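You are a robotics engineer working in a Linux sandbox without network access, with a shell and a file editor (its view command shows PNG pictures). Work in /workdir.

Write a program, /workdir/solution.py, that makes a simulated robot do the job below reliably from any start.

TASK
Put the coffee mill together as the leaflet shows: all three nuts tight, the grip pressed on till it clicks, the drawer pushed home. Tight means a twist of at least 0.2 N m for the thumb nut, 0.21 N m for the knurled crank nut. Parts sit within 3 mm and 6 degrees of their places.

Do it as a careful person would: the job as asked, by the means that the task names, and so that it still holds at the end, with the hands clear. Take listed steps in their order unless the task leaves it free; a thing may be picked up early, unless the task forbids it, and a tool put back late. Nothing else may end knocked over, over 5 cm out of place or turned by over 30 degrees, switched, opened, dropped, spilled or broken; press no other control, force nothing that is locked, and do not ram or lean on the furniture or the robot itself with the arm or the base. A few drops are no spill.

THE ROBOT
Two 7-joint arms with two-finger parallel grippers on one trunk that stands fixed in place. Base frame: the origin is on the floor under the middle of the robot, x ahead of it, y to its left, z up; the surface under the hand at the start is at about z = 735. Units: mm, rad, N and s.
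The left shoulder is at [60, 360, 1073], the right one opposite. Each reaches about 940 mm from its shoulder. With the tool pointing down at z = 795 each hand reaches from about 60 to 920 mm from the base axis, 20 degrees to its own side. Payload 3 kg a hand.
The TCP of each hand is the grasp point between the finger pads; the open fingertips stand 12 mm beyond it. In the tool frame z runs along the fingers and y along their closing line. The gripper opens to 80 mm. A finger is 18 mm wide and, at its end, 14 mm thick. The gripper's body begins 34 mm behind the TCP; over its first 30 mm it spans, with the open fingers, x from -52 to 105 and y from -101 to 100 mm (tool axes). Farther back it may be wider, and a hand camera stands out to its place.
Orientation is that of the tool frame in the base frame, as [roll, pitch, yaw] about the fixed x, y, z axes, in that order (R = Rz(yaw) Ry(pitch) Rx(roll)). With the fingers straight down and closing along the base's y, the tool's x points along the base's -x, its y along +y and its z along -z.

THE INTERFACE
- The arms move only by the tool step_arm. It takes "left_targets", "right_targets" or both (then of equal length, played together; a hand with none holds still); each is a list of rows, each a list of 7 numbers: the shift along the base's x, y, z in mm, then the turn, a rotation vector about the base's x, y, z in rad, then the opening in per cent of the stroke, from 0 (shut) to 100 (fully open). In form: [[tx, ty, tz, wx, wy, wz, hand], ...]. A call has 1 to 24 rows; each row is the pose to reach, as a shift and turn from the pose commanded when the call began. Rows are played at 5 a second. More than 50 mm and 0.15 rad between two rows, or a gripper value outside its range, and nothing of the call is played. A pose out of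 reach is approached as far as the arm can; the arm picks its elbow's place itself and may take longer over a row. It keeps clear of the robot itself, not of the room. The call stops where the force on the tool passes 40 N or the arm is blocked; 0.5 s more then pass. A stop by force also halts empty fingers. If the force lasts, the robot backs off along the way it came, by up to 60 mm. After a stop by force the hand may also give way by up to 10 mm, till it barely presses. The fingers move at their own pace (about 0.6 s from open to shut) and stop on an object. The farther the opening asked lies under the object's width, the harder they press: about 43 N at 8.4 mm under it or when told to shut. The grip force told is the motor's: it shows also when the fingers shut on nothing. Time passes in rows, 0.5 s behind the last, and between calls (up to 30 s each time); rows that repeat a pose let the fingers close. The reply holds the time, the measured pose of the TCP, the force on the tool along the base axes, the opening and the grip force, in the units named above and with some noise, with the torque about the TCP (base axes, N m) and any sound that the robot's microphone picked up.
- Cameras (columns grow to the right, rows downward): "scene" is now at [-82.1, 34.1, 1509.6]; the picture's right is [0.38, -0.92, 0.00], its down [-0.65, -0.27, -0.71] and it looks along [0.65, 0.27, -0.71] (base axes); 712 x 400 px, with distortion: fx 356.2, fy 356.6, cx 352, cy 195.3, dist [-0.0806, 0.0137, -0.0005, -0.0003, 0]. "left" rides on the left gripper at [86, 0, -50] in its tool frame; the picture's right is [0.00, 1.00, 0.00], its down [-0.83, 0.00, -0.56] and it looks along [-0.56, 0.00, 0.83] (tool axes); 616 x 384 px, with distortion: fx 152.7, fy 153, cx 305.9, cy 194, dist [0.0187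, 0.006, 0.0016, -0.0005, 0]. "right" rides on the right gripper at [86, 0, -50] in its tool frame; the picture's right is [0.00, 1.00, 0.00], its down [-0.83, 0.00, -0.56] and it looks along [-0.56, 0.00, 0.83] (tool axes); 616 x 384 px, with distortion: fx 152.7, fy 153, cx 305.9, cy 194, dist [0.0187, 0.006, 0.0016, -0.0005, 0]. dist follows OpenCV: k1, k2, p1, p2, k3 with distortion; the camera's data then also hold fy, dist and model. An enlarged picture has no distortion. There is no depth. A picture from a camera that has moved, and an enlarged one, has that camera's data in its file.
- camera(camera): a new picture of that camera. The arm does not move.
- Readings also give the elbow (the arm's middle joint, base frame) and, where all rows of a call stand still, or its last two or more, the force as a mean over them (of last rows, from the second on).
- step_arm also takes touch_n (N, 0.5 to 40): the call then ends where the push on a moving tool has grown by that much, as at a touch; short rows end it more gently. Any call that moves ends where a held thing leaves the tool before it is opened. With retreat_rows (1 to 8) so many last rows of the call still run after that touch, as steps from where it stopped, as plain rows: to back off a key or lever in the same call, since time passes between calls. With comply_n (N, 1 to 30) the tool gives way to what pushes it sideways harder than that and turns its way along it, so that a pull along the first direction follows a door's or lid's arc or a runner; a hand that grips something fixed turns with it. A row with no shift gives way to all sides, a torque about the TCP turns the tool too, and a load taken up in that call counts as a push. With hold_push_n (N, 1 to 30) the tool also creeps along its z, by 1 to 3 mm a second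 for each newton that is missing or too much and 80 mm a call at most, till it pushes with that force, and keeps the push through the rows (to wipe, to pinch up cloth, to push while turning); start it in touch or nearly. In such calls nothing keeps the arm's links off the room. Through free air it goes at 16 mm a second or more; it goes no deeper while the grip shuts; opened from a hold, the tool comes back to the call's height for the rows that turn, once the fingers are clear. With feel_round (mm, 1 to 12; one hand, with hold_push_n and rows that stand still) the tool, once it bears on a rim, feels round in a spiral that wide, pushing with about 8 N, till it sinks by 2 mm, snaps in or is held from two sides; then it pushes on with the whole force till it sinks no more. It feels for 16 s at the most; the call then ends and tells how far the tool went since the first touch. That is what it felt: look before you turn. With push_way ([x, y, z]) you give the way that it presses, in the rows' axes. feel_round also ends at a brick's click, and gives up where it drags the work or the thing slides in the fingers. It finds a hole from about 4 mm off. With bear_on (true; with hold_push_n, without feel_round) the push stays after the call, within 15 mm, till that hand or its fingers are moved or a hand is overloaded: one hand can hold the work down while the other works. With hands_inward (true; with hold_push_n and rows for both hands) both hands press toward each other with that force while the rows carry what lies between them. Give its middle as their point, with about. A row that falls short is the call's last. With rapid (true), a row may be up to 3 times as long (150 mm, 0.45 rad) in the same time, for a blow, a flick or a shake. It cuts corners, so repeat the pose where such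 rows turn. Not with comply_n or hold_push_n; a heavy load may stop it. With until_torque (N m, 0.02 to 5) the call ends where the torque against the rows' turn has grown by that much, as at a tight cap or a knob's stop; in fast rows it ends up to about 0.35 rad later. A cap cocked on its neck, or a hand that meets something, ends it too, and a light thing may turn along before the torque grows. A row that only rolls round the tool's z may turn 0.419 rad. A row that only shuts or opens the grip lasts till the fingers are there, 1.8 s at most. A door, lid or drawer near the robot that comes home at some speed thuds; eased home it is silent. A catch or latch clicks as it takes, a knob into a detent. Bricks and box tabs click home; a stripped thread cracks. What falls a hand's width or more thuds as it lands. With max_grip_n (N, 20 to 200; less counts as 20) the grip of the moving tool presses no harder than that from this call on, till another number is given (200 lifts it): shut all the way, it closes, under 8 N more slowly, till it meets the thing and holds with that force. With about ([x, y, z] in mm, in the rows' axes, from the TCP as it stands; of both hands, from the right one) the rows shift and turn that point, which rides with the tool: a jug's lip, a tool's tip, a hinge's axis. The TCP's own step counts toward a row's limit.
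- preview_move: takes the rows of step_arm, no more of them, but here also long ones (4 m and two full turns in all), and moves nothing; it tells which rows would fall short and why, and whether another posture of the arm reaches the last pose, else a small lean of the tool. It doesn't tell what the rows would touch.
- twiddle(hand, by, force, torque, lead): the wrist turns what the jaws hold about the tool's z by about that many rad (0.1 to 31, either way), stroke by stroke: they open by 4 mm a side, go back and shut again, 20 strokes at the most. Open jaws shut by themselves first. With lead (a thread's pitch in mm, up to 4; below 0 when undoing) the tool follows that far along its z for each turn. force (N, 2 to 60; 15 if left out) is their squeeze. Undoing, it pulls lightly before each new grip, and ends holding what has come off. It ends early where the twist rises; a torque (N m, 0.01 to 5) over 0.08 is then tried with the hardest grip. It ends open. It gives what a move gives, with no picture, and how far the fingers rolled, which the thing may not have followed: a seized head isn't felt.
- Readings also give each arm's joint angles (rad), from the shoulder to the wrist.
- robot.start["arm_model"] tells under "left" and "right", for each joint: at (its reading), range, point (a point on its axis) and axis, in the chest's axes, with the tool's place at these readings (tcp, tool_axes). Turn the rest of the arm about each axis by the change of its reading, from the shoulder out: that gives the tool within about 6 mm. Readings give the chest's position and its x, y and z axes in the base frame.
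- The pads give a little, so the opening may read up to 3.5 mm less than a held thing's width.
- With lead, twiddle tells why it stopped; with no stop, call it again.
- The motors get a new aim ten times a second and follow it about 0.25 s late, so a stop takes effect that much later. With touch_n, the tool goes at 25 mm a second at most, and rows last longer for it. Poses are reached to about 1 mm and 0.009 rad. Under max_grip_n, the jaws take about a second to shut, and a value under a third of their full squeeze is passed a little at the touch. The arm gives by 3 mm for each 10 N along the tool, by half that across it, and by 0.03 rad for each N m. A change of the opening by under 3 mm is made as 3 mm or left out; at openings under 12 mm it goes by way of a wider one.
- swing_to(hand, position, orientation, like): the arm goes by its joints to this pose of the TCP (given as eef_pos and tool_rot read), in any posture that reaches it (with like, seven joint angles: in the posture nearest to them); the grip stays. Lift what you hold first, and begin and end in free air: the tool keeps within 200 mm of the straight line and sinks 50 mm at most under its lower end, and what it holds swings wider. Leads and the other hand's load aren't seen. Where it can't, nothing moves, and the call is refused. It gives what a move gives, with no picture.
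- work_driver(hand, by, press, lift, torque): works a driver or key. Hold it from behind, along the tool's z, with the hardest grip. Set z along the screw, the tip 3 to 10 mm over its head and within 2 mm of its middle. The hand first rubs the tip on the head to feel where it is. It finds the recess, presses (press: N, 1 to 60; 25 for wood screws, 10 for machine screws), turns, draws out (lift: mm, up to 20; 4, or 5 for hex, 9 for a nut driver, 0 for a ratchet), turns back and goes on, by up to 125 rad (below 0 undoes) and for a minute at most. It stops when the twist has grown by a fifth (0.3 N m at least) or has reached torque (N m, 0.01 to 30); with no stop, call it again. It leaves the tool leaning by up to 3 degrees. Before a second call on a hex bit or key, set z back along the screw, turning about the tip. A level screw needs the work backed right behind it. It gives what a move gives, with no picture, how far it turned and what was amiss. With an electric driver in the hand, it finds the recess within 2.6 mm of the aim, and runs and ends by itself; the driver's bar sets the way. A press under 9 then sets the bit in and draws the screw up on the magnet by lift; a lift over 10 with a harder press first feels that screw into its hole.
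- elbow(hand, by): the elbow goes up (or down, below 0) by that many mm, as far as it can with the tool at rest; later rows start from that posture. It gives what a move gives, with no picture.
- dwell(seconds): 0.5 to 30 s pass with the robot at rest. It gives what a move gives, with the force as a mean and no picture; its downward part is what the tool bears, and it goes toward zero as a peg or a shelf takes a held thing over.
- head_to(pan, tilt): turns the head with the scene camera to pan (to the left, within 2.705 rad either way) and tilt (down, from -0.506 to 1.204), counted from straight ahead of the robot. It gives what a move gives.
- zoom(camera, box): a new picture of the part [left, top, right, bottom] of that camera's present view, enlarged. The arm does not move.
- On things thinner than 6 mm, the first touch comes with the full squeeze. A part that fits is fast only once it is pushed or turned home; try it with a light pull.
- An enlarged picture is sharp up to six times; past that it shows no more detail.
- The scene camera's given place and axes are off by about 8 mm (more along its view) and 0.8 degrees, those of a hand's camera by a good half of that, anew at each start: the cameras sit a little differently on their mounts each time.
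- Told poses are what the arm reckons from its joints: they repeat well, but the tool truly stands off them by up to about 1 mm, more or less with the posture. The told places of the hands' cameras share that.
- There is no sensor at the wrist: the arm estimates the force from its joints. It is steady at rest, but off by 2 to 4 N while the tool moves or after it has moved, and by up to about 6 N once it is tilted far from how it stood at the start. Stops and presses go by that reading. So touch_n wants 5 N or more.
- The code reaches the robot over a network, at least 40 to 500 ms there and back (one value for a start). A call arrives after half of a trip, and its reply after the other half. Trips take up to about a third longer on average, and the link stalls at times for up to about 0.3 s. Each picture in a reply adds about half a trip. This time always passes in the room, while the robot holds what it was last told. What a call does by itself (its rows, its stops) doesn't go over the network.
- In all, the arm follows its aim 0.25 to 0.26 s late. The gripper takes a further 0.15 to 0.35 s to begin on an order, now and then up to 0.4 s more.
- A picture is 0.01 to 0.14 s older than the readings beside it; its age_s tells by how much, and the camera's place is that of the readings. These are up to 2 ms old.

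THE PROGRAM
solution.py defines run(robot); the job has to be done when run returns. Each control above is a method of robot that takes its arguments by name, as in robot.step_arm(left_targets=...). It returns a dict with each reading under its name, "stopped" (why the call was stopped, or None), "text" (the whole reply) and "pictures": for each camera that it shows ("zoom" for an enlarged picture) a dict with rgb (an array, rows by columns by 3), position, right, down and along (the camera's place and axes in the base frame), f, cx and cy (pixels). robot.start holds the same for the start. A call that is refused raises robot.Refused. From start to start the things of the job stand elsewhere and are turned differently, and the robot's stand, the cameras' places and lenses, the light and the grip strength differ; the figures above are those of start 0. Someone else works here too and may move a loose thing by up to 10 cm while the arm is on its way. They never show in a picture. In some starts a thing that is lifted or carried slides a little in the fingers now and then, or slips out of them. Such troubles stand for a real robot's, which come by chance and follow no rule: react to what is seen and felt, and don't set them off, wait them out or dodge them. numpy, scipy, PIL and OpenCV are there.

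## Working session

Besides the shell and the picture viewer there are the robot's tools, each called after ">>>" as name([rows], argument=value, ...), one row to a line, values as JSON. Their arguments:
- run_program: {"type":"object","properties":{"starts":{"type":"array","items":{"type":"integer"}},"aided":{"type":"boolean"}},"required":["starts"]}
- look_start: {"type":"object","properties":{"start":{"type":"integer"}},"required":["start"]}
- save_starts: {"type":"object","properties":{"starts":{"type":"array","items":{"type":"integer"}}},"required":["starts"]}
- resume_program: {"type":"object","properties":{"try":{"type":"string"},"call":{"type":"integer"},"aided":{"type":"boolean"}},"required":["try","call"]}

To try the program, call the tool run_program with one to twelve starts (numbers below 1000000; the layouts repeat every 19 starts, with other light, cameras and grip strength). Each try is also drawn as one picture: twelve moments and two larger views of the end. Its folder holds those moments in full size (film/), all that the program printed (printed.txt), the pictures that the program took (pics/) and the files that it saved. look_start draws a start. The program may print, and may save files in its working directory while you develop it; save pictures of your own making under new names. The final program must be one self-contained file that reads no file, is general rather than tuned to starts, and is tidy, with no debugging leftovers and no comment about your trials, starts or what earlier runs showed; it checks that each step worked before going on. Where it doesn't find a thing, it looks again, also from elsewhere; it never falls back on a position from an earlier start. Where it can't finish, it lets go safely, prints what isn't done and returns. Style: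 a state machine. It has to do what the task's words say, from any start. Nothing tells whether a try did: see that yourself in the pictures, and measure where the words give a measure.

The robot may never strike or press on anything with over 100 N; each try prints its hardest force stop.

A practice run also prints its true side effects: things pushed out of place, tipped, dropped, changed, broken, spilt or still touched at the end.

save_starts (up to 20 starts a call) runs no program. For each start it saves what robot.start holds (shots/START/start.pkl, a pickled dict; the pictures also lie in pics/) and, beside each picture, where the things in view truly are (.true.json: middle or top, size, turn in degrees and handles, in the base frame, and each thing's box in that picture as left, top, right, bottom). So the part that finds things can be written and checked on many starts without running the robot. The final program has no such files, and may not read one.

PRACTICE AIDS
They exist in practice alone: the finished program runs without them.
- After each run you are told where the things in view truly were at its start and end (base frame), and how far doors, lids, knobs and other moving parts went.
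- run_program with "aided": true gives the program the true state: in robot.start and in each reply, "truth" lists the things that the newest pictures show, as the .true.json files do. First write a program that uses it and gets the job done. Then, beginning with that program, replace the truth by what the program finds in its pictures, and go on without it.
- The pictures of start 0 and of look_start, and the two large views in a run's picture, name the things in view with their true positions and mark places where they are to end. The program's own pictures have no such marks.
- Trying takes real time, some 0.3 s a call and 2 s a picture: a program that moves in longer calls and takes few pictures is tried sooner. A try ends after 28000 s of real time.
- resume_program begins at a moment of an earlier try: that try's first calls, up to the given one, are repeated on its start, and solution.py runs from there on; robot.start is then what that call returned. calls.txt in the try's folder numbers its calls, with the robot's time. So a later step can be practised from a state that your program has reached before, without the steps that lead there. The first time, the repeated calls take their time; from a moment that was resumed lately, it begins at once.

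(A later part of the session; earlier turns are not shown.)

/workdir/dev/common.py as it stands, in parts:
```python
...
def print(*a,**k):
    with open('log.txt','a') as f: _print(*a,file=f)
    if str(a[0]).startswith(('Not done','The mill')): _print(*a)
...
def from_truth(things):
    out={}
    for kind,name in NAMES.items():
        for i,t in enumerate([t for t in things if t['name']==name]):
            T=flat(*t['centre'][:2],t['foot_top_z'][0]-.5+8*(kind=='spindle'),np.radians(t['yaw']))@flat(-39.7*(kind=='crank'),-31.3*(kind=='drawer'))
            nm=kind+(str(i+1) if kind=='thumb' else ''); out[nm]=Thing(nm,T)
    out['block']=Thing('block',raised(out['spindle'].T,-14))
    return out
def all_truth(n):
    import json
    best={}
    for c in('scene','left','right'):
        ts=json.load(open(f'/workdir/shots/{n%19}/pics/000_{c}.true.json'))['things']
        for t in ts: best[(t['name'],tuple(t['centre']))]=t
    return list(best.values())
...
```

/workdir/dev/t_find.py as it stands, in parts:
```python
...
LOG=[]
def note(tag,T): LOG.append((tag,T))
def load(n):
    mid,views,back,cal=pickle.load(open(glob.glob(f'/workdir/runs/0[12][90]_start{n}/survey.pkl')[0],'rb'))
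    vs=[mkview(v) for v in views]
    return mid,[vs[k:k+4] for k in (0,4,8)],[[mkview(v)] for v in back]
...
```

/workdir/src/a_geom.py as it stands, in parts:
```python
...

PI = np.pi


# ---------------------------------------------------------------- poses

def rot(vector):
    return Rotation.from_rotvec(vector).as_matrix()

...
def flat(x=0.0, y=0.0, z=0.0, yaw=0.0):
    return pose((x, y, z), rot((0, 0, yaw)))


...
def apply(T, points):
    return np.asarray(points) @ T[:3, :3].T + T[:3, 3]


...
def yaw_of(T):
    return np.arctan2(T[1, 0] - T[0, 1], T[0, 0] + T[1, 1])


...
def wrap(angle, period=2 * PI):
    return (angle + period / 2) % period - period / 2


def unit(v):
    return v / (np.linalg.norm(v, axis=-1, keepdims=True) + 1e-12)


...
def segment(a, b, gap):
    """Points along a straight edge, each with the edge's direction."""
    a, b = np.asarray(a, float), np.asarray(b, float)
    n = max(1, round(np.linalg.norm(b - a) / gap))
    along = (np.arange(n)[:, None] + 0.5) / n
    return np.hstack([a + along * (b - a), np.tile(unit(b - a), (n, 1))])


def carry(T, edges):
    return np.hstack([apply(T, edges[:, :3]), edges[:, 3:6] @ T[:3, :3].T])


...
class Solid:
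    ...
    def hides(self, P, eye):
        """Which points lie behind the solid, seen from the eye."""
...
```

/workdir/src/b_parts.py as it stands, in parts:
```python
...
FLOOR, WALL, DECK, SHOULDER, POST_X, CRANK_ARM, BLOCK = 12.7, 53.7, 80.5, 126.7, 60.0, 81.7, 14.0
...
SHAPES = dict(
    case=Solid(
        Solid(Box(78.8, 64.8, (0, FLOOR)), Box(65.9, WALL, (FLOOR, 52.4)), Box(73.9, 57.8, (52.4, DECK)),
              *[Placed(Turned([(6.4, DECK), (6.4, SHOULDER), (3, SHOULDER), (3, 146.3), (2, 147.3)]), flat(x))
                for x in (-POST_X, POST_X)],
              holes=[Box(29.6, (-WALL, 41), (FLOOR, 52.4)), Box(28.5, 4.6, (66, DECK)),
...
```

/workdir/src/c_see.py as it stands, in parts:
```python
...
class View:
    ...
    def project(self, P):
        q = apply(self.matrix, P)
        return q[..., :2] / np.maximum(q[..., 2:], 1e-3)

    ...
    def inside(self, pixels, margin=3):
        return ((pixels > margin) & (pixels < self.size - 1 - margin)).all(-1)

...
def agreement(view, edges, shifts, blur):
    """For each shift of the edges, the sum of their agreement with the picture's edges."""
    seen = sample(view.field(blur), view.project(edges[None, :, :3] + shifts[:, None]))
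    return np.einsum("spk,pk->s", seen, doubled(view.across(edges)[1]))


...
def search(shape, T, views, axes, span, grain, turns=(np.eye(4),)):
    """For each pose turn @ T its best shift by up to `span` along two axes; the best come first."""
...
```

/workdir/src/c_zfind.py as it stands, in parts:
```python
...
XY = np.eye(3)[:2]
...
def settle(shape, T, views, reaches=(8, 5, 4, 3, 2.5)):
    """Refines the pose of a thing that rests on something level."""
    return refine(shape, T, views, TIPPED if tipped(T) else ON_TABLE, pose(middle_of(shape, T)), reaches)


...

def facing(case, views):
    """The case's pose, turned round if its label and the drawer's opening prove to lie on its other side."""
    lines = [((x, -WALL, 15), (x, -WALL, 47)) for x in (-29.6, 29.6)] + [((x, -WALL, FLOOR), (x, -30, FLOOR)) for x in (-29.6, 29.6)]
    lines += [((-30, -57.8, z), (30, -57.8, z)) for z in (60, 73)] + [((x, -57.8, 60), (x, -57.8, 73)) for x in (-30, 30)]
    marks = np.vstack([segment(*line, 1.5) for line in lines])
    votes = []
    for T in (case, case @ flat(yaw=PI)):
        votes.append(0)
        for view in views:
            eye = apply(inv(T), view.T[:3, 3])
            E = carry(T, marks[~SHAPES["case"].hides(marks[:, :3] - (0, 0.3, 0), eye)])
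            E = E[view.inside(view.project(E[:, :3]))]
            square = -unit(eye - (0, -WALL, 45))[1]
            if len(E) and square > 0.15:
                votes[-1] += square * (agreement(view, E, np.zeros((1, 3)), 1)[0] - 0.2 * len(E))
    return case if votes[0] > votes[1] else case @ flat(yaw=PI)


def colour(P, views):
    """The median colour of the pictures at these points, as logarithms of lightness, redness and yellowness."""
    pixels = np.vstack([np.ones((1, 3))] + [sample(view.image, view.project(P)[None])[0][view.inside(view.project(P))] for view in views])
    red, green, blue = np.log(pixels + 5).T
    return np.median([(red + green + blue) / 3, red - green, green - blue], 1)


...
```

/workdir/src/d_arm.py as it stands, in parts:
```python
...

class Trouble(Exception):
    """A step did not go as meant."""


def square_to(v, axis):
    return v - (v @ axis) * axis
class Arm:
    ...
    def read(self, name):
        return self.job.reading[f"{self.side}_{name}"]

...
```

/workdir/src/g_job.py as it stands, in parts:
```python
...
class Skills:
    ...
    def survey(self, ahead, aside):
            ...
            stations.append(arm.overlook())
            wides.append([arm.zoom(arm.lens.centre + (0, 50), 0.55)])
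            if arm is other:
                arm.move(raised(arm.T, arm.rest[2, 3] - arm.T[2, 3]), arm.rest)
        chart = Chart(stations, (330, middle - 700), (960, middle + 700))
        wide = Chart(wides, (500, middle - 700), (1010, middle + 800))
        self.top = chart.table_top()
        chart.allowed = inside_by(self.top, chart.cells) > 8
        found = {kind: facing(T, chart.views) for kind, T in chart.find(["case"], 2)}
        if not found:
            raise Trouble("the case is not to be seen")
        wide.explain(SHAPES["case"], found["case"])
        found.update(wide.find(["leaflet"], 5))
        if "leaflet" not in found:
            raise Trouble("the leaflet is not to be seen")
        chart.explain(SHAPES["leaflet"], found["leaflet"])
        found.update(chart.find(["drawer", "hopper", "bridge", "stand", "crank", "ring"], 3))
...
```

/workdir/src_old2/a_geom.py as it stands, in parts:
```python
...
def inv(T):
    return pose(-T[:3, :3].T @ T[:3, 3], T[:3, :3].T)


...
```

```bash
cd /workdir && cat src/h_states.py; cat mk.sh; cat dev/common.py dev/aid.py dev/base.py dev/bundle.py dev/t_find.py
```

```text
# ---------------------------------------------------------------- the state machine

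class State(Enum):
    SURVEY = auto()     # look over the table and find every thing
    CHOOSE = auto()     # take the leaflet's next step and plan it
    FETCH = auto()      # look at the part closely and pick it up
    RELAY = auto()      # set it down so that it can be taken up better
    FIT = auto()        # bring it onto its seat
    FASTEN = auto()     # tighten it, press it on or push it home
    CHECK = auto()      # see that it sits
    SLIDE = auto()      # slide the mill to where both hands reach it
    ALIGN = auto()      # turn the crank to where the leaflet shows it
    RECOVER = auto()    # get clear after something went wrong
    SEARCH = auto()     # look for a thing that is missing
    FINISH = auto()     # let go and park the arms


class Job(Skills):
    MOST_SETBACKS, MOST_STATES = 14, 250

    def __init__(self, robot):
        super().__init__(robot)
        self.part, self.plan, self.setbacks = None, Plan(np.inf), 0
        self.unfinished = State.SURVEY      # the state to take up again after a setback

    def run(self):
        state = State.SURVEY
        for _ in range(self.MOST_STATES):
            try:
                state = getattr(self, "on_" + state.name.lower())()
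            except Trouble as trouble:
                print(f"{state.name.lower()}: {trouble}")
                if isinstance(trouble, Lost):
                    self.miss(trouble.thing)
                self.setbacks += 1
                state = State.RECOVER if self.setbacks < self.MOST_SETBACKS else State.FINISH
            if state is State.FINISH:
                break
        self.on_finish()

    def miss(self, thing):
        if thing not in self.missing:
            self.missing.append(thing)

    def on_survey(self):
        self.survey(*((480, 0), (540, 60), (430, -60))[self.setbacks % 3])
        self.unfinished = None
        return State.CHOOSE

    def on_choose(self):
        if self.missing:
            return State.SEARCH
        if self.unfinished:
            return self.unfinished
        self.part = next((self.things[name] for name in STEPS if not self.things[name].done), None)
        if self.part is None:
            return State.FINISH
        self.plan = self.make_plan(self.part)
        if self.plan.arm is None:
            raise Lost(self.part, "is out of reach")
        return State.FETCH

    def on_fetch(self):
        _, arm, grasp, _, direct = self.plan
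        view, off = self.approach(arm, self.part, grasp)
        if off > 4:
            return State.CHOOSE
        self.pick(arm, self.part, grasp, view)
        return State.FIT if direct else State.RELAY

    def on_relay(self):
        self.unfinished = None
        self.set_down(self.plan.arm, self.plan.goal)
        if tilt_of(self.part.T) > 0.01:
            self.miss(self.part)
        return State.CHOOSE

    def on_fit(self):
        arm, kind = self.plan.arm, self.part.kind
        (self.slide_in if kind == "drawer" else self.lower)(arm, self.plan.goal)
        self.release(arm, 20 if kind == "drawer" else 9)
        self.unfinished = State.FASTEN if kind in ("thumb", "knurled", "grip", "drawer") else State.CHECK
        over_posts = TABLE + 185 - arm.T[2, 3] if kind in ("ring", "spindle") else 0
        arm.move(raised(arm.T, max(45 if kind == "drawer" else 30, over_posts)), pace=12)
        return State.CHOOSE

    def on_fasten(self):
        (_, arm, grasp, seat, _), part = self.plan, self.part
        if part.kind == "drawer":
            self.push_home(arm, part, seat)
        elif part.kind == "grip":
            self.snapped = False
            self.press_on(arm, part, seat, grasp)
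        elif part.kind == "thumb":
            self.tighten(arm, part, seat @ flat(yaw=yaw_of(grasp.T @ DOWN)), self.twiddle)
        else:
            helper, spindle = self.other(arm), self.base(part)
            self.sight_crank(arm)
            self.block_crank(helper)
            seat = STEPS[part.name][1] @ flat(yaw=helper.bearing(spindle.T) + PI - yaw_of(spindle.T))
            self.tighten(arm, part, seat, self.ratchet)
        return State.CHECK

    def on_check(self):
        part, base = self.part, self.base(self.part)
        out, lean = (4, 0.2) if part.kind == "crank" else (2.6, 0.09)
        if self.inspect(self.plan.arm, part, self.plan.goal) > out or tilt_of(part.T) > lean:
            self.unfinished = State.FASTEN if self.unfinished is State.FASTEN else None
            raise Trouble(f"the {part.kind} does not sit")
        turn = wrap(yaw_of(inv(base.T) @ part.T), PI / 2 if part.kind == "spindle" else 2 * PI)
        part.T = base.T @ STEPS[part.name][1] @ flat(yaw=turn)
        part.on_mill = part.done = True
        self.unfinished = dict(thumb2=State.SLIDE, knurled=State.ALIGN, grip=State.ALIGN).get(part.name)
        return State.CHOOSE

    def on_slide(self):
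        shift = self.mill_shift(self.other(self.plan.arm))
        if shift.any():
            self.drag_mill(self.plan.arm, shift)
        else:
            self.unfinished = None
        return State.CHOOSE

    def on_align(self):
        self.free_crank(self.other(self.plan.arm))
        self.align_crank(self.plan.arm)
        self.unfinished = None
        return State.CHOOSE

    def on_recover(self):
        for arm in self.arms:
            if arm.load and not arm.holds():
                arm.load.T = arm.T @ arm.load.held
                self.miss(arm.load)
                arm.load.held = arm.load = self.unfinished = None
        if self.plan.arm:
            self.get_clear(self.plan.arm)
            if self.plan.arm.load:
                self.unfinished = State.FIT if self.plan.direct else State.RELAY
                if self.part.kind != "spindle" and not self.missing and self.way_down(self.plan.arm).arm:
                    self.plan, self.unfinished = self.way_down(self.plan.arm), State.RELAY
        return State.CHOOSE

    def on_search(self):
        thing = self.missing[0]
        seated = thing is self.part and self.unfinished in (State.FASTEN, State.CHECK)
        if not (seated and self.look_again(self.plan.arm, thing, self.plan.goal)):
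            if seated:
                self.unfinished = None
            if not self.seek(thing):
                print(f"search: the {thing.kind} is not to be found")
                return State.FINISH
        self.missing.remove(thing)
        return State.CHOOSE

    def on_finish(self):
        for arm in sorted(self.arms, key=lambda arm: arm is not self.plan.arm) if self.things else ():
            with suppress(Trouble):
                self.get_clear(arm)
                if arm.load and arm.holds() and self.way_down(arm).arm:
                    self.set_down(arm, self.way_down(arm).goal)
            with suppress(Trouble):
                self.park(arm)
        undone = [name for name in STEPS if name not in self.things or not self.things[name].done]
        undone += ["laying the crank along the bridge"] * (self.unfinished is State.ALIGN)
        print("Not done: " + ", ".join(undone) if undone else "The mill is put together.")


def run(robot):
    Job(robot).run()
#!/bin/bash
cd /workdir; cat src/*.py dev/common.py "$@" > solution.py; python3 -m py_compile solution.py


import pickle, os, time
np.set_printoptions(precision=2,suppress=True,linewidth=200)
_print=print
def print(*a,**k):
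    with open('log.txt','a') as f: _print(*a,file=f)
    if str(a[0]).startswith(('Not done','The mill')): _print(*a)
def desc(T):
    return f'{T[:3,3].round(2)} yaw {np.degrees(yaw_of(T)):.2f} tilt {np.degrees(rotvec((flat(yaw=-yaw_of(T))@T)[:3,:3])[:2]).round(2)}'
NAMES=dict(case='coffee mill case',ring='ring burr',spindle='burr spindle',hopper='brass mill hopper',bridge='bearing bridge',crank='mill crank',drawer='wooden mill drawer',thumb='thumb nut',knurled='knurled crank nut',grip='crank grip',block='spindle block')
class D: n=0; job=None; truth=None; pics=True; fits=[]
def overlay(view,items,name,s=1.0):
    im=cv2.resize(view.rgb[...,::-1],None,fx=s,fy=s,interpolation=cv2.INTER_CUBIC)
    for shape,T in items:
        E=view.outline(shape,T,7/view.scale(T[:3,3]))
        for u in view.project(apply(T,E[:,:3])): cv2.circle(im,(int((u[0]+.5)*s*8-4),int((u[1]+.5)*s*8-4)),6,(255,0,255),-1,cv2.LINE_AA,3)
    cv2.imwrite(f'o{D.n:03d}_{name}.jpg',im,[1,92])
_refine=refine
def refine(shape,T,views,spread,pivot=None,**k):
    T2,q=_refine(shape,T,views,spread,pivot,**k)
    kind=next((k for k,s in SHAPES.items() if s is shape),'x')
    print(f'   [{D.n}] fit {kind} {desc(T2)} share {q:.2f} | moved {desc(inv(T)@T2)}')
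    if D.pics: overlay(views[-1],[(shape,T2)],kind)
    v=views[-1]; pickle.dump((kind,v.rgb,v.f,v.centre,v.T,T2,D.job.reading),open(f'f{D.n:03d}_{kind}.pkl','wb'))
    return T2,q
_call=Skills.call
def call(s,name,**k):
    D.n+=1; D.job=s
    r=_call(s,name,**k)
    if r.get('truth'): D.truth=r['truth']
    if name not in('zoom','camera'):
        extra=[l for l in r['text'].split('\n') if not l.startswith(('t:','left_','right_','chest','head ','left joints','right joints','stops so far'))]
        if extra or r['stopped']: print("   !",D.n,name,str(extra or r["stopped"]).replace("the force on the tool changed by as much as was asked; the commanded pose now lies on the row's line, as far along as the tool got","TOUCH")[:260])
    return r
Skills.call=call
def show(a,tag=''):
    print(f'[{D.n}]',tag,'t',a.job.reading['t'],desc(a.T@DOWN),'F',a.force,'M',a.read('wrist_torque'),'w',a.width,a.read('grip_force'))
def true(kind): return [(t['centre'],t['yaw'],t['tilt']) for t in D.truth if t['name']==NAMES[kind]]
def from_truth(things):
    out={}
    for kind,name in NAMES.items():
        for i,t in enumerate([t for t in things if t['name']==name]):
            T=flat(*t['centre'][:2],t['foot_top_z'][0]-.5+8*(kind=='spindle'),np.radians(t['yaw']))@flat(-39.7*(kind=='crank'),-31.3*(kind=='drawer'))
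            nm=kind+(str(i+1) if kind=='thumb' else ''); out[nm]=Thing(nm,T)
    out['block']=Thing('block',raised(out['spindle'].T,-14))
    return out
def all_truth(n):
    import json
    best={}
    for c in('scene','left','right'):
        ts=json.load(open(f'/workdir/shots/{n%19}/pics/000_{c}.true.json'))['things']
        for t in ts: best[(t['name'],tuple(t['centre']))]=t
    return list(best.values())
def scene(j,P,rad,name):
    v=j.scene_lens; P=np.array(P,float); uv=v.project(P); h=max(30,rad*v.scale(P))
    uv=np.clip(uv,[h*1.78+1,h+1],[711-h*1.78,399-h])
    r=j.call('zoom',camera='scene',box=[float(x) for x in(uv[0]-h*1.78,uv[1]-h,uv[0]+h*1.78,uv[1]+h)])
    cv2.imwrite(f'o{D.n:03d}_{name}.jpg',r['pictures']['zoom']['rgb'][...,::-1])
def checkpoint(j,tag):
    r=j.robot; j.robot=None
    rd=j.reading; j.reading={k:v for k,v in rd.items() if k!='pictures'}
    st=dict(j.__dict__); arms=[{k:v for k,v in a.__dict__.items() if k not in('job','lens')} for a in j.arms]
    things={k:{a:b for a,b in t.__dict__.items() if a not in('shape','handling')} for k,t in j.things.items()}
    names={id(t):k for k,t in j.things.items()}
    for a in arms: a['load']=names.get(id(a['load']))
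    rest={k:v for k,v in st.items() if k not in('arms','things','robot','reading','scene_lens')}
    rest={k:(('arm',v.side) if isinstance(v,Arm) else ('thing',names[id(v)]) if isinstance(v,Thing) else v) for k,v in rest.items()}
    pickle.dump((D.n,arms,things,rest),open(f'ck{D.n:03d}.pkl','wb')); j.robot=r; j.reading=rd
    print(f'=== checkpoint {D.n} {tag}')
def restore(robot,path,start):
    st=pickle.load(open(f'/workdir/shots/{start}/start.pkl','rb'))
    now=dict(robot.start); robot.start.update({k:st[k] for k in('pictures','arm_model')})
    j=Job(robot); j.scene_lens=View(st['pictures']['scene']); D.job=j
    D.n,arms,things,rest=pickle.load(open('/workdir/runs/'+path,'rb'))
    for k,d in things.items(): j.things[k]=Thing(k,d['T']); j.things[k].__dict__.update(d)
    for a,d in zip(j.arms,arms): a.__dict__.update(d); a.load=j.things.get(d['load'])
    for k,v in rest.items():
        if isinstance(v,tuple) and len(v)==2 and isinstance(v[0],str) and v[0] in('arm','thing'): v=j.things[v[1]] if v[0]=='thing' else j.arms[v[1]=='right']
        setattr(j,k,v)
    return j
def say(r): print('   TEXT',[l for l in r['text'].split('\n') if not l.startswith(('t:','left_','right_','chest','head ','left joints','right joints','stops so far'))],{k:v for k,v in r.items() if not k.startswith(('left_','right_','chest','head','text','truth','pictures'))})

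def note(tag,T): print(f'   [{D.n}] {tag}',desc(T))
def setup(robot,n):
    j=Job(robot); D.job=j; j.table=734.5; j.things=from_truth(all_truth(n)); j.scene_lens=View(robot.start['pictures']['scene'])
    found,top=pickle.load(open(f'/workdir/dev/found{n%19}.pkl','rb')); j.top=top
    if n%19!=10: j.things['leaflet']=Thing('leaflet',found['leaflet0'])
    for t in j.things.values(): t.T[2,3]+=734.5-j.things['drawer'].T[2,3]
    return j
def which(robot):
    c=[t for t in robot.start['truth'] if t['name']==NAMES['case']][0]['centre']
    return min(range(19),key=lambda n:np.linalg.norm(from_truth(all_truth(n))['case'].T[:2,3]-c[:2]))
def resumed(robot,n,done=(),cal=True):
    st=pickle.load(open(f'/workdir/shots/{n}/start.pkl','rb')); robot.start.update(st)
    j=setup(robot,n); j.call('dwell',seconds=.5); seen=[]
    for c in('scene','left','right'): j.call('camera',camera=c); seen+=[t for t in D.truth if t not in seen]
    D.truth=seen
    for name in ('case',)+tuple(STEPS):
        th=j.things[name]; t=true(th.kind)
        if name in done:
            th.T=j.base(th).T@STEPS[name][1]; th.done=th.on_mill=True
            if name in('spindle','crank'): th.T=flat(*th.T[:3,3],np.radians(t[0][1]))
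        elif t and th.kind!='thumb': th.T=flat(*t[0][0][:2],j.table+14*(name=='spindle'),np.radians(t[0][1]))@flat(-39.7*(name=='crank'),-31.3*(name=='drawer'))
    for a in j.arms:
        a.opening=a.width
        if cal and a.width>20: print('cal',a.calibrate())
    return j
SKIP={}
def trace(name):
    f=getattr(Job,name)
    def g(s):
        if name!='on_choose': print('>>>',name,s.part and s.part.name,'t',s.reading['t'],'w',s.plan.arm and s.plan.arm.width)
        r=f(s)
        if name=='on_choose' and r is State.FETCH: p=s.plan; print('>>> PLAN',s.part.name,f'{p.cost:.1f}',p.arm.side,p.direct,desc(p.grasp.T@DOWN))
        if name=='on_check' and D.truth: print('   TRUE',true(s.part.kind),'case',true('case'),'crank',true('crank'))
        return r
    setattr(Job,name,g)
def on_survey(j):
    n=which(j.robot); k=setup(j.robot,n); D.job=j
    j.table,j.things,j.top,j.scene_lens=k.table,k.things,k.top,k.scene_lens
    for a in j.arms: print('cal',a.calibrate())
    for name in SKIP.get(n,SKIP.get('all',())): j.things[name].done=True
    return State.CHOOSE
def on_search(j):
    for th in j.missing:
        j.call('camera',camera='scene'); j.call('camera',camera=j.plan.arm.side)
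        ts=[t for t in D.truth if t['name']==NAMES[th.kind] and (th.kind!='thumb' or t['centre'][2]<800)]
        print('   SEARCH',th.name,ts)
        t=min(ts,key=lambda t:np.linalg.norm(np.array(t['centre'][:2])-th.T[:2,3]))
        T=flat(*t['centre'][:2],j.table+14*(th.kind=='spindle'),np.radians(t['yaw']))@flat(-39.7*(th.kind=='crank'),-31.3*(th.kind=='drawer'))
        if th.kind=='case': j.shift_mill(T)
        elif t['tilt']>10 or t['foot_top_z'][0]>745: return State.FINISH
        else: th.T=T
    j.missing=[]
    return State.RECOVER
Job.on_survey=on_survey; Job.on_search=on_search; Job.SETBACKS=6
for n in dir(Job):
    if n.startswith('on_'): trace(n)
import sys,os
src=''.join(open(f'/workdir/src/{n}').read() for n in sorted(os.listdir('/workdir/src')) if n.endswith('.py'))
exec(compile(src,'src','exec'))
_r=refine
exec(compile(open('/workdir/dev/common.py').read(),'common','exec'))
refine=_r; print=_print
def draw(view,items,s=1.5,gap=7):
    im=cv2.resize(view.rgb[...,::-1],None,fx=s,fy=s,interpolation=cv2.INTER_CUBIC)
    for shape,T in items:
        E=view.outline(shape,T,gap/view.scale(T[:3,3]))
        for u in view.project(apply(T,E[:,:3])): cv2.circle(im,(int((u[0]+.5)*s*8-4),int((u[1]+.5)*s*8-4)),7,(255,0,255),-1,cv2.LINE_AA,3)
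    return im
class Fake: pass
def fake_job(n):
    r=Fake(); r.start=pickle.load(open(f'/workdir/shots/{n}/start.pkl','rb')); j=Job(r); j.things=from_truth(all_truth(n)); j.table=734.5
    return j
def loadfit(p):
    kind,rgb,f,c,cam,T,rd=pickle.load(open(p,'rb'))
    v=View(dict(rgb=rgb,f=f[0],fy=f[1],cx=c[0],cy=c[1]),cam)
    hs=[(pose(rd[s+'_eef_pos'],Rotation.from_euler('xyz',rd[s+'_tool_rot']).as_matrix()),rd[s+'_grip_width']) for s in('left','right')]
    H,w=min(hs,key=lambda h:np.linalg.norm(h[0][:3,3]-cam[:3,3])); v.blinds=[(Solid(*hand_shape(w).pieces[:9]),H)]; v.hand=H; v.w=w
    return kind,v,T
def mkview(v):
    w=View(dict(rgb=v[0],f=v[1][0],fy=v[1][1],cx=v[2][0],cy=v[2][1]),v[3]); w.blinds=[(Solid(*hand_shape(v[5]).pieces[:9]),v[4])]; return w
exec(open('/workdir/dev/base.py').read())
from scipy.spatial import cKDTree
from scipy.optimize import least_squares
def bundle(make,p0,groups,sig=None,rounds=(8,5,3,2.5),camsig=0.25,verbose=True):
    """groups: list of (views,T,spread). returns params, poses"""
    names=list(p0); p=np.array([p0[k] for k in names],float); pstart=p.copy()
    sig=np.array([(sig or {}).get(k,2.0) for k in names])
    Ts=[g[1] for g in groups]; X=[np.zeros(6) for g in groups]
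    for reach in rounds:
      for it in range(2):
        S=make(dict(zip(names,p))); Ss=[make(dict(zip(names,p+0.05*np.eye(len(p))[i]))) for i in range(len(p))]
        n=len(p)+6*len(groups); H=np.zeros((n,n)); g=np.zeros(n); shares=[]
        for gi,(views,T0,spread) in enumerate(groups):
            T=T0@nudge(X[gi])
            for v in views:
                gap=max(.5,4/v.scale(T[:3,3])); E=v.outline(S,T,gap)
                px,nm=v.across(carry(T,E)); off,con=v.seek(px,nm,reach)
                J=np.zeros((len(E),n)); eye=apply(inv(T),v.T[:3,3])
                for i,S2 in enumerate(Ss):
                    E2=S2.edges(eye,gap/2); k=cKDTree(np.c_[E2[:,:3],abs(E2[:,3:])*.5]).query(np.c_[E[:,:3],abs(E[:,3:])*.5])[1]
                    p2,n2=v.across(carry(T,E2[k])); d=p2-px
                    E1=S.edges(eye,gap/2) if i==0 else E1
                    if i==0:
                        k1=cKDTree(np.c_[E1[:,:3],abs(E1[:,3:])*.5]).query(np.c_[E[:,:3],abs(E[:,3:])*.5])[1]; p1,n1=v.across(carry(T,E1[k1])); base=((p1-px)*unit(nm+n1*np.sign((n1*nm).sum(1))[:,None])).sum(1)
                    J[:,i]=np.clip(((d*unit(nm+n2*np.sign((n2*nm).sum(1))[:,None])).sum(1)-base)/.05,-2*v.scale(T[:3,3]),2*v.scale(T[:3,3]))
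                for i,d in enumerate(np.diag([1e-2]*3+[1e-4]*3)):
                    J[:,len(p)+6*gi+i]=((v.project(apply(T0@nudge(X[gi]+d),E[:,:3]))-px)*nm).sum(1)/d.sum()
                w=con/(con+8)/(1+(off/max(.8,reach/2.5))**2)**2/4
                H+=J.T@(J*w[:,None]); g+=J.T@(w*off); shares.append(((abs(off)<1.2)&(con>4)).mean())
        pr=np.r_[sig,np.concatenate([np.array(g_[2],float) for g_ in groups])]**-2
        cur=np.r_[p-pstart,np.concatenate(X)]
        d=np.linalg.solve(H+np.diag(pr),g-pr*cur); p=p+d[:len(p)]
        X=[x+d[len(p)+6*i:len(p)+6*i+6] for i,x in enumerate(X)]
    sd=np.sqrt(np.diag(np.linalg.inv(H+np.diag(pr))))
    if verbose: print(' '.join(f'{k}={x:.2f}({s:.2f})' for k,x,s in zip(names,p,sd)),'\nshares',np.round(shares,2))
    return dict(zip(names,p)),[g[1]@nudge(x) for g,x in zip(groups,X)]
def tile(ims,cols):
    ims=ims+[ims[0]*0]*(-len(ims)%cols)
    return np.vstack([np.hstack(ims[i:i+cols]) for i in range(0,len(ims),cols)])
exec(open('/workdir/dev/bundle.py').read())
import glob
LOG=[]
def note(tag,T): LOG.append((tag,T))
def load(n):
    mid,views,back,cal=pickle.load(open(glob.glob(f'/workdir/runs/0[12][90]_start{n}/survey.pkl')[0],'rb'))
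    vs=[mkview(v) for v in views]
    return mid,[vs[k:k+4] for k in (0,4,8)],[[mkview(v)] for v in back]
def offline_survey(n):
    mid,st,back=load(n); j=fake_job(n); st=iter(st); back=iter(back)
    for a in j.arms: a.move=lambda *a,**k:None; a.calibrated=True; a.overlook=lambda:next(st); a.zoom=lambda *a:next(back)[0]
    j.survey(480,0); return j
if __name__=='__main__':
  for n in map(int,sys.argv[1:]):
    LOG.clear(); t0=time.time(); j=offline_survey(n); tr=from_truth(all_truth(n))
    s=f'{n} '+' '.join(t.split()[1][:2]+t.split()[2][2:] for t,_ in LOG)+f' missing {[t.name for t in j.missing]} |'
    for k,t in j.things.items():
        if k=='leaflet': s+=f' le({t.T[0,3]:.0f},{t.T[1,3]:.0f},{np.degrees(yaw_of(t.T)):.0f})'; continue
        d,o=min(((np.linalg.norm(o.T[:2,3]-t.T[:2,3]),o) for o in tr.values() if o.kind==t.kind),key=lambda x:x[0])
        e=abs(np.degrees(wrap(yaw_of(t.T)-yaw_of(o.T),2*PI if k=='case' else PERIODS.get(k,1e-3))))
        if d>5 or e>4: s+=f' {k} d{d:.0f} e{e:.0f}'
    pickle.dump(({k:t.T for k,t in j.things.items()},j.top),open(f'/workdir/dev/got{n}.pkl','wb'))
    print(s,f'{time.time()-t0:.0f}s',flush=True)
```

```bash
cd /workdir && python3 - <<'EOF'
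import re
p='src/c_zfind.py'; s=open(p).read()
old=s[s.index('def facing('):s.index('def colour(')]
new='''def facing(case, stations):
    """The case's pose, turned round if its label and the drawer's opening prove to lie on its other side."""
    lines = [((x, -WALL, 15), (x, -WALL, 47)) for x in (-29.6, 29.6)] + [((x, -WALL, FLOOR), (x, -30, FLOOR)) for x in (-29.6, 29.6)]
    lines += [((-30, -57.8, z), (30, -57.8, z)) for z in (60, 73)] + [((x, -57.8, 60), (x, -57.8, 73)) for x in (-30, 30)]
    shape, marks, vote = SHAPES["case"], np.vstack([segment(*line, 1.5) for line in lines]), 0
    for views in stations:
        x, y, z = unit(apply(inv(case), views[0].T[:3, 3]) - (0, 0, 45))
        side = case @ flat(yaw=PI * (y > 0))
        T, share = settle(shape, search(shape, side, views, XY, 8, 1)[0], views)
        eye = apply(inv(T), views[0].T[:3, 3])
        E = carry(T, marks[~shape.hides(marks[:, :3] - (0, 0.3, 0), eye)])
        for view in views if share > 0.5 else ():
            seen = E[view.inside(view.project(E[:, :3]))]
            if len(seen):
                vote -= y * (agreement(view, seen, np.zeros((1, 3)), 1)[0] - 0.25 * len(seen))
                note(f"facing y {y:.2f} share {share:.2f} n {len(seen)} mean {agreement(view, seen, np.zeros((1, 3)), 1)[0]/len(seen):.2f} vote {vote:.1f}", T)
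    return case if vote > 0 else case @ flat(yaw=PI)


'''
s=s.replace(old,new); open(p,'w').write(s)
p='src/g_job.py'; s=open(p).read()
s=s.replace('facing(T, chart.views)','facing(T, stations)'); open(p,'w').write(s)
EOF
cat > dev/t_face.py <<'EOF'
exec(open('/workdir/dev/t_find.py').read().split("if __name__")[0])
for n in map(int,sys.argv[1:]):
    mid,st,back=load(n); tr=from_truth(all_truth(n))['case'].T
    LOG.clear()
    T=facing(tr@flat(2,2,0,0.02),st)
    print(n,'OK' if abs(wrap(yaw_of(T)-yaw_of(tr)))<1 else 'WRONG','; '.join(t[7:] for t,_ in LOG),flush=True)
EOF
python3 dev/t_face.py 0 1 2 3 4 5 6 7 8 9 10 11 12 13 14 15 16 17 18
```

```text
0 OK y 0.76 share 0.70 n 14 mean -0.11 vote 3.8; y 0.76 share 0.70 n 96 mean -0.04 vote 25.1; y -0.55 share 0.86 n 42 mean 0.66 vote 34.5; y -0.55 share 0.86 n 151 mean 0.58 vote 61.6; y 0.24 share 0.89 n 29 mean 0.37 vote 60.7; y 0.24 share 0.89 n 111 mean 0.38 vote 57.3
1 OK y -0.54 share 0.80 n 156 mean 0.52 vote 23.2; y -0.69 share 0.84 n 156 mean 0.65 vote 66.5; y -0.75 share 0.88 n 172 mean 0.74 vote 128.8
2 OK y 0.51 share 0.69 n 156 mean 0.01 vote 18.8; y -0.69 share 0.87 n 156 mean 0.59 vote 55.7
3 OK y -0.13 share 0.90 n 103 mean 0.79 vote 7.1; y -0.79 share 0.83 n 172 mean 0.66 vote 63.2; y -0.53 share 0.89 n 154 mean 0.47 vote 81.3
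4 OK y -0.44 share 0.68 n 156 mean 0.53 vote 19.1; y 0.67 share 0.81 n 156 mean -0.01 vote 45.9
5 OK y -0.45 share 0.92 n 111 mean 0.46 vote 10.5; y -0.56 share 0.82 n 156 mean 0.42 vote 24.9; y -0.62 share 0.89 n 156 mean 0.57 vote 56.2
6 OK y 0.61 share 0.78 n 156 mean 0.00 vote 23.5; y -0.67 share 0.85 n 156 mean 0.67 vote 67.2
7 OK y -0.55 share 0.89 n 156 mean 0.66 vote 35.4; y 0.71 share 0.79 n 156 mean -0.02 vote 65.9; y 0.14 share 0.91 n 98 mean 0.79 vote 58.3; y 0.14 share 0.91 n 98 mean 0.79 vote 50.8
8 OK y -0.77 share 0.69 n 33 mean 0.73 vote 12.3; y -0.77 share 0.69 n 35 mean 0.75 vote 25.7; y 0.56 share 0.87 n 152 mean -0.02 vote 48.5; y 0.56 share 0.87 n 76 mean -0.03 vote 60.4; y -0.29 share 0.92 n 117 mean 0.48 vote 68.2; y -0.29 share 0.92 n 58 mean 0.35 vote 70.0
9 OK y -0.40 share 0.74 n 150 mean 0.50 vote 15.4; y 0.71 share 0.77 n 47 mean -0.08 vote 26.4; y 0.71 share 0.77 n 172 mean -0.03 vote 60.6; y 0.16 share 0.90 n 7 mean 0.95 vote 59.8; y 0.16 share 0.90 n 98 mean 0.88 vote 49.7
10 OK y 0.56 share 0.80 n 156 mean -0.01 vote 22.5; y -0.59 share 0.71 n 156 mean 0.49 vote 44.8; y 0.07 share 0.69 n 44 mean 0.37 vote 44.4
11 OK y 0.73 share 0.63 n 120 mean -0.03 vote 24.7; y 0.73 share 0.63 n 137 mean -0.00 vote 50.0; y -0.60 share 0.81 n 95 mean 0.64 vote 72.4; y -0.60 share 0.81 n 156 mean 0.65 vote 110.2; y 0.15 share 0.92 n 67 mean 0.93 vote 103.4; y 0.15 share 0.92 n 67 mean 0.93 vote 96.5; y 0.15 share 0.92 n 98 mean 0.93 vote 86.5; y 0.15 share 0.92 n 98 mean 0.93 vote 76.6
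12 OK y -0.79 share 0.85 n 158 mean 0.65 vote 49.6; y 0.18 share 0.90 n 99 mean 0.50 vote 45.2; y -0.40 share 0.94 n 141 mean 0.42 vote 55.0; y -0.40 share 0.94 n 80 mean 0.48 vote 62.2
13 OK y -0.41 share 0.91 n 6 mean 0.87 vote 1.5; y -0.44 share 0.83 n 146 mean 0.38 vote 9.6; y -0.53 share 0.88 n 150 mean 0.47 vote 26.9
14 OK y -0.64 share 0.88 n 156 mean 0.69 vote 43.8; y 0.63 share 0.78 n 156 mean -0.01 vote 69.6
15 OK y 0.65 share 0.82 n 156 mean -0.01 vote 26.5; y -0.58 share 0.88 n 156 mean 0.59 vote 56.7; y 0.10 share 0.93 n 98 mean 0.87 vote 50.7; y 0.10 share 0.93 n 98 mean 0.85 vote 44.9
16 OK y -0.49 share 0.78 n 110 mean 0.64 vote 21.0; y -0.52 share 0.90 n 155 mean 0.48 vote 39.8; y -0.63 share 0.91 n 157 mean 0.58 vote 72.6
17 OK y -0.60 share 0.81 n 156 mean 0.54 vote 26.8
18 OK y -0.74 share 0.89 n 157 mean 0.61 vote 42.0; y 0.30 share 0.82 n 141 mean 0.20 vote 44.3; y -0.25 share 0.85 n 130 mean 0.67 vote 58.2
```

```bash
cd /workdir && python3 - <<'EOF'
p='src/c_zfind.py'; s=open(p).read()
old=s[s.index('    for views in stations:\n        x, y, z = unit'):s.index('def colour(')]
new='''    for views in stations:
        square = unit(apply(inv(case), views[0].T[:3, 3]) - (0, 0, 45))[1]
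        T, share = settle(shape, search(shape, case @ flat(yaw=PI * (square > 0)), views, XY, 8, 1)[0], views)
        E = carry(T, marks[~shape.hides(marks[:, :3] - (0, 0.3, 0), apply(inv(T), views[0].T[:3, 3]))])
        for view in views if share > 0.5 and abs(square) > 0.35 else ():
            seen = E[view.inside(view.project(E[:, :3]))]
            if len(seen):
                vote -= square * (agreement(view, seen, np.zeros((1, 3)), 1)[0] - 0.22 * len(seen))
    if abs(vote) < 6:
        raise Trouble("the case's front cannot be told from its back")
    return case if vote > 0 else case @ flat(yaw=PI)


'''
s=s.replace(old,new); open(p,'w').write(s)
# move Trouble to the top
p='src/d_arm.py'; s=open(p).read()
s=s.replace('''class Trouble(Exception):
    """A step did not go as meant."""


''',''); open(p,'w').write(s)
p='src/a_geom.py'; s=open(p).read()
s=s.replace('''PI = np.pi

''','''PI = np.pi


class Trouble(Exception):
    """A step did not go as meant."""

''',1); open(p,'w').write(s)
EOF
python3 dev/t_find.py 17 9 & python3 dev/t_face.py 0 1 2 3 4 5 6 7 8 9 10 11 12 13 14 15 16 17 18; wait; ls dev/got*
```

```text
0 OK 
1 OK 
2 OK 
3 OK 
4 OK 
5 OK 
6 OK 
7 OK 
8 OK 
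9 OK 
10 OK 
11 OK 
12 OK 
13 OK 
17 ca66 le53 br91 ho86 ri71 dr67 cr66 st62 th82 th81 kn79 gr65 missing [] | le(862,-281,-95) crank d6 e0 grip d5 e0 45s
14 OK 
15 OK 
16 OK 
17 OK 
18 OK 
9 ca68 le50 br79 ho75 ri72 cr70 dr66 st60 kn87 gr80 th74 th65 missing [] | le(865,592,-88) 36s
dev/got0.pkl
dev/got1.pkl
dev/got10.pkl
dev/got11.pkl
dev/got12.pkl
dev/got13.pkl
dev/got14.pkl
dev/got15.pkl
dev/got16.pkl
dev/got17.pkl
dev/got18.pkl
dev/got2.pkl
dev/got3.pkl
dev/got4.pkl
dev/got5.pkl
dev/got6.pkl
dev/got7.pkl
dev/got8.pkl
dev/got9.pkl
```

```bash
cd /workdir && grep -n "grip" runs/032_start7/log.txt | grep -v "fit x" | head -40; grep -n -i "snap\|heard" runs/032_start*/log.txt | cut -c1-330 | head -30; cat dev/e19.py dev/e18.py dev/t_plan.py
```

```text
303:>>> PLAN grip 0.0 left True [ 0.  0. 26.] yaw -75.00 tilt [0. 0.]
304:>>> on_fetch grip t 1003.6 w 40.7
305:   [480] fit grip [553.62  44.54 734.49] yaw -4.00 tilt [-0.   -0.02] share 0.87 | moved [-0.35 -0.48 -0.01] yaw -0.00 tilt [-0.   -0.02]
306:   [482] fit grip [554.01  44.21 734.83] yaw -4.00 tilt [ 0.03 -0.  ] share 0.80 | moved [0.35 0.7  0.35] yaw 0.00 tilt [0.03 0.01]
307:   [482] fit grip [553.96  44.55 735.1 ] yaw -4.00 tilt [ 0.02 -0.02] share 0.70 | moved [-0.07  0.34  0.27] yaw -0.00 tilt [-0.01 -0.02]
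308:   [485] fit grip [553.77  44.61 735.08] yaw -4.00 tilt [ 0.07 -0.03] share 0.79 | moved [-0.19  0.05 -0.02] yaw -0.00 tilt [ 0.05 -0.  ]
309:   [487] fit grip [553.86  44.9  764.66] yaw -4.00 tilt [0.05 0.02] share 0.76 | moved [ 0.01 -0.01 -0.02] yaw 0.00 tilt [-0.   -0.01]
310:   [487] fit grip [553.94  44.79 764.57] yaw -4.01 tilt [ 0.   -0.27] share 0.79 | moved [ 0.1  -0.11 -0.11] yaw -0.00 tilt [-0.05 -0.3 ]
311:>>> on_fit grip t 1024.9 w 29.5
312:   [490] fit grip [704.6  377.12 924.01] yaw 35.07 tilt [-0.03 -0.13] share 0.92 | moved [0.01 0.   0.03] yaw 0.00 tilt [-0.01 -0.01]
313:   [490] fit grip [704.63 377.12 924.09] yaw 35.07 tilt [-0.51 -0.32] share 0.92 | moved [ 0.03 -0.02  0.11] yaw 0.00 tilt [-0.48 -0.19]
318:   [495] fit grip [705.51 376.24 909.81] yaw 34.56 tilt [0.08 0.33] share 0.91 | moved [ 0.01 -0.01  0.03] yaw 0.00 tilt [-0.01 -0.01]
319:   [495] fit grip [705.56 376.21 909.85] yaw 34.56 tilt [-0.38  0.17] share 0.92 | moved [ 0.04 -0.06  0.07] yaw 0.00 tilt [-0.47 -0.17]
329:>>> on_recover grip t 1045.0 w 38.5
330:>>> PLAN grip 0.0 left True [ 0.  0. 26.] yaw -30.00 tilt [0. 0.]
331:>>> on_fetch grip t 1047.5 w 48.4
332:   [506] fit grip [706.15 374.97 899.09] yaw 34.29 tilt [-0.17 -0.01] share 0.80 | moved [-0.27 -0.5   0.31] yaw -0.09 tilt [0.   0.02]
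333:   [508] fit grip [705.98 375.1  899.76] yaw 34.30 tilt [-0.11 -0.02] share 0.91 | moved [-0.9   0.76  0.67] yaw 0.01 tilt [ 0.06 -0.  ]
334:   [508] fit grip [705.77 375.08 899.94] yaw 34.30 tilt [-0.03 -0.02] share 0.84 | moved [-0.18  0.11  0.18] yaw 0.00 tilt [ 0.08 -0.  ]
335:   [511] fit grip [705.87 375.51 899.95] yaw 34.31 tilt [ 0.06 -0.  ] share 0.83 | moved [0.33 0.3  0.01] yaw 0.00 tilt [0.09 0.02]
336:   [513] fit grip [705.19 375.3  929.49] yaw 34.42 tilt [0.11 0.09] share 0.84 | moved [ 0.05 -0.05  0.04] yaw 0.00 tilt [-0.01 -0.01]
337:   [513] fit grip [705.4  375.32 929.46] yaw 34.42 tilt [-0.16 -0.46] share 0.83 | moved [ 0.24 -0.15  0.02] yaw 0.00 tilt [-0.28 -0.56]
338:>>> on_fit grip t 1057.9 w 30.1
339:   [516] fit grip [706.21 377.35 926.26] yaw -10.51 tilt [-0.19 -0.19] share 0.23 | moved [-0.01  0.    0.01] yaw 0.00 tilt [0. 0.]
340:   [516] fit grip [703.5  379.34 928.05] yaw -10.49 tilt [1.37 4.36] share 0.29 | moved [-3.03  1.45  1.82] yaw 0.02 tilt [1.55 4.56]
341:   [516] fit grip [703.32 379.11 928.11] yaw -10.46 tilt [0.8  4.94] share 0.29 | moved [-0.14 -0.25  0.05] yaw 0.01 tilt [-0.57  0.58]
342:   [516] fit grip [710.71 373.13 926.83] yaw -10.69 tilt [-4.93 -7.91] share 0.39 | moved [ 0.67 -0.74  0.48] yaw -0.19 tilt [-3.05 -4.73]
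343:   [516] fit grip [711.55 372.3  926.88] yaw -10.80 tilt [ -6.46 -10.57] share 0.42 | moved [-2.01  0.7   1.71] yaw -0.29 tilt [-1.2 -1.4]
344:   [516] fit grip [715.41 369.03 925.99] yaw -10.82 tilt [-10.41 -17.58] share 0.33 | moved [-0.58 -0.12  1.  ] yaw -0.31 tilt [-1.77 -2.42]
352:>>> on_recover grip t 1061.1 w 30.8
353:>>> on_fit grip t 1067.1 w 30.4
354:   [522] fit grip [706.2  375.34 925.12] yaw -11.07 tilt [-0.1  -0.16] share 0.36 | moved [ 0.11 -0.01  0.11] yaw 0.00 tilt [-0.   -0.01]
355:   [522] fit grip [706.73 374.65 924.74] yaw -11.06 tilt [-0.3  0.2] share 0.49 | moved [ 0.76 -0.58 -0.28] yaw 0.01 tilt [-0.2   0.35]
356:   [522] fit grip [707.56 373.31 925.01] yaw -11.19 tilt [-3.74 -3.71] share 0.57 | moved [ 1.06 -1.15  0.27] yaw -0.14 tilt [-3.44 -3.91]
357:   [522] fit grip [708.3  373.03 924.83] yaw -11.23 tilt [-3.79 -5.4 ] share 0.56 | moved [-1.01  0.18  0.84] yaw -0.09 tilt [-0.32  0.74]
358:   [522] fit grip [708.24 373.16 924.85] yaw -11.20 tilt [-3.57 -5.24] share 0.55 | moved [-0.89  0.17  1.28] yaw -0.10 tilt [-1.78 -2.09]
359:   [522] fit grip [707.7  373.36 924.95] yaw -11.19 tilt [-3.49 -3.97] share 0.57 | moved [-0.42 -0.33  1.53] yaw -0.11 tilt [-3.39 -3.82]
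367:>>> on_recover grip t 1069.4 w 30.4
368:>>> on_fit grip t 1075.2 w 30.2
369:   [528] fit grip [707.15 376.08 925.51] yaw -10.79 tilt [-0.24 -0.09] share 0.61 | moved [0.09 0.02 0.04] yaw 0.00 tilt [-0.01 -0.01]
runs/032_start11/log.txt:162:   ! 169 step_arm ['heard: thud', 'stopped in row 8 (left hand): the held thing left the tool; the commanded pose is now the measured one']
runs/032_start14/log.txt:330:   ! 503 step_arm ['heard: snap']
runs/032_start14/log.txt:397:   ! 548 step_arm ['heard: thud', 'stopped in row 9 (left hand): the held thing left the tool; the commanded pose is now the measured one']
runs/032_start16/log.txt:365:   ! 482 step_arm ['heard: snap']
runs/032_start18/log.txt:369:   ! 511 step_arm ['heard: snap']
runs/032_start3/log.txt:13:   ! 20 step_arm ['heard: thud', 'stopped in row 5 (left hand): the held thing left the tool; the commanded pose is now the measured one']
runs/032_start7/log.txt:323:   ! 498 step_arm ['heard: snap']
_po=Job.press_on
def press_on(j,a,seat):
    scene(j,a.T[:3,3],120,'prepress'); print('   ST before',true('grip'),true('crank'),true('case'))
    r=_po(j,a,seat)
    scene(j,a.T[:3,3],120,'pressed'); print('   ST after',true('grip'),true('crank'),true('case'),a.force)
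    return r
Job.press_on=press_on
_fin=Job.on_finish
def on_finish(j):
    r=_fin(j); scene(j,apply(j.things['case'].T,(0,0,90)),170,'end'); return r
Job.on_finish=on_finish
def state(j,a,tag):
    j.call('zoom',camera=a.side,box=[100,60,516,320]); n=true('knurled')[0]; sp=true('spindle')[0]
    print('   ST',tag,'nut',n,'rel',(n[1]-sp[1])%360,'case',true('case'),'crank',true('crank'))
_jaws=Arm.jaws
def jaws(a,o,**k):
    _jaws(a,o,**k)
    if 'helper' in a.job.things and o>30: state(a.job,a,'')
Arm.jaws=jaws
_rat=Job.ratchet
def ratchet(j,a):
    scene(j,a.T[:3,3],170,'stop'); return _rat(j,a)
Job.ratchet=ratchet
exec(open('/workdir/dev/base.py').read())
for n in (map(int,sys.argv[1:]) if sys.argv[1:] else range(19)):
    r=Fake(); r.start=pickle.load(open(f'/workdir/shots/{n}/start.pkl','rb')); j=setup(r,n)
    s=f'{n:2d} '; t0=time.time()
    for name in STEPS:
        th=j.things[name]; s+=f' {name[:2]}'
        for k in range(3):
            p=j.make_plan(th); s+=f' {p.cost:.0f}'+(p.arm.side[0] if p.arm else '')
            if p.direct: break
            th.T=p.goal; s+=f'>({p.goal[0,3]:.0f},{p.goal[1,3]:.0f})'
        th.T=j.base(th).T@(p.goal if p.arm else STEPS[name][1]); th.on_mill=True
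        if name=='spindle': th.T=j.things['case'].T@STEPS[name][1]
    s+=' push '+str(j.pushing_pose(j.arms[n==17],th.T) is not None)
    print(s,f'{time.time()-t0:.0f}s',flush=True)
```

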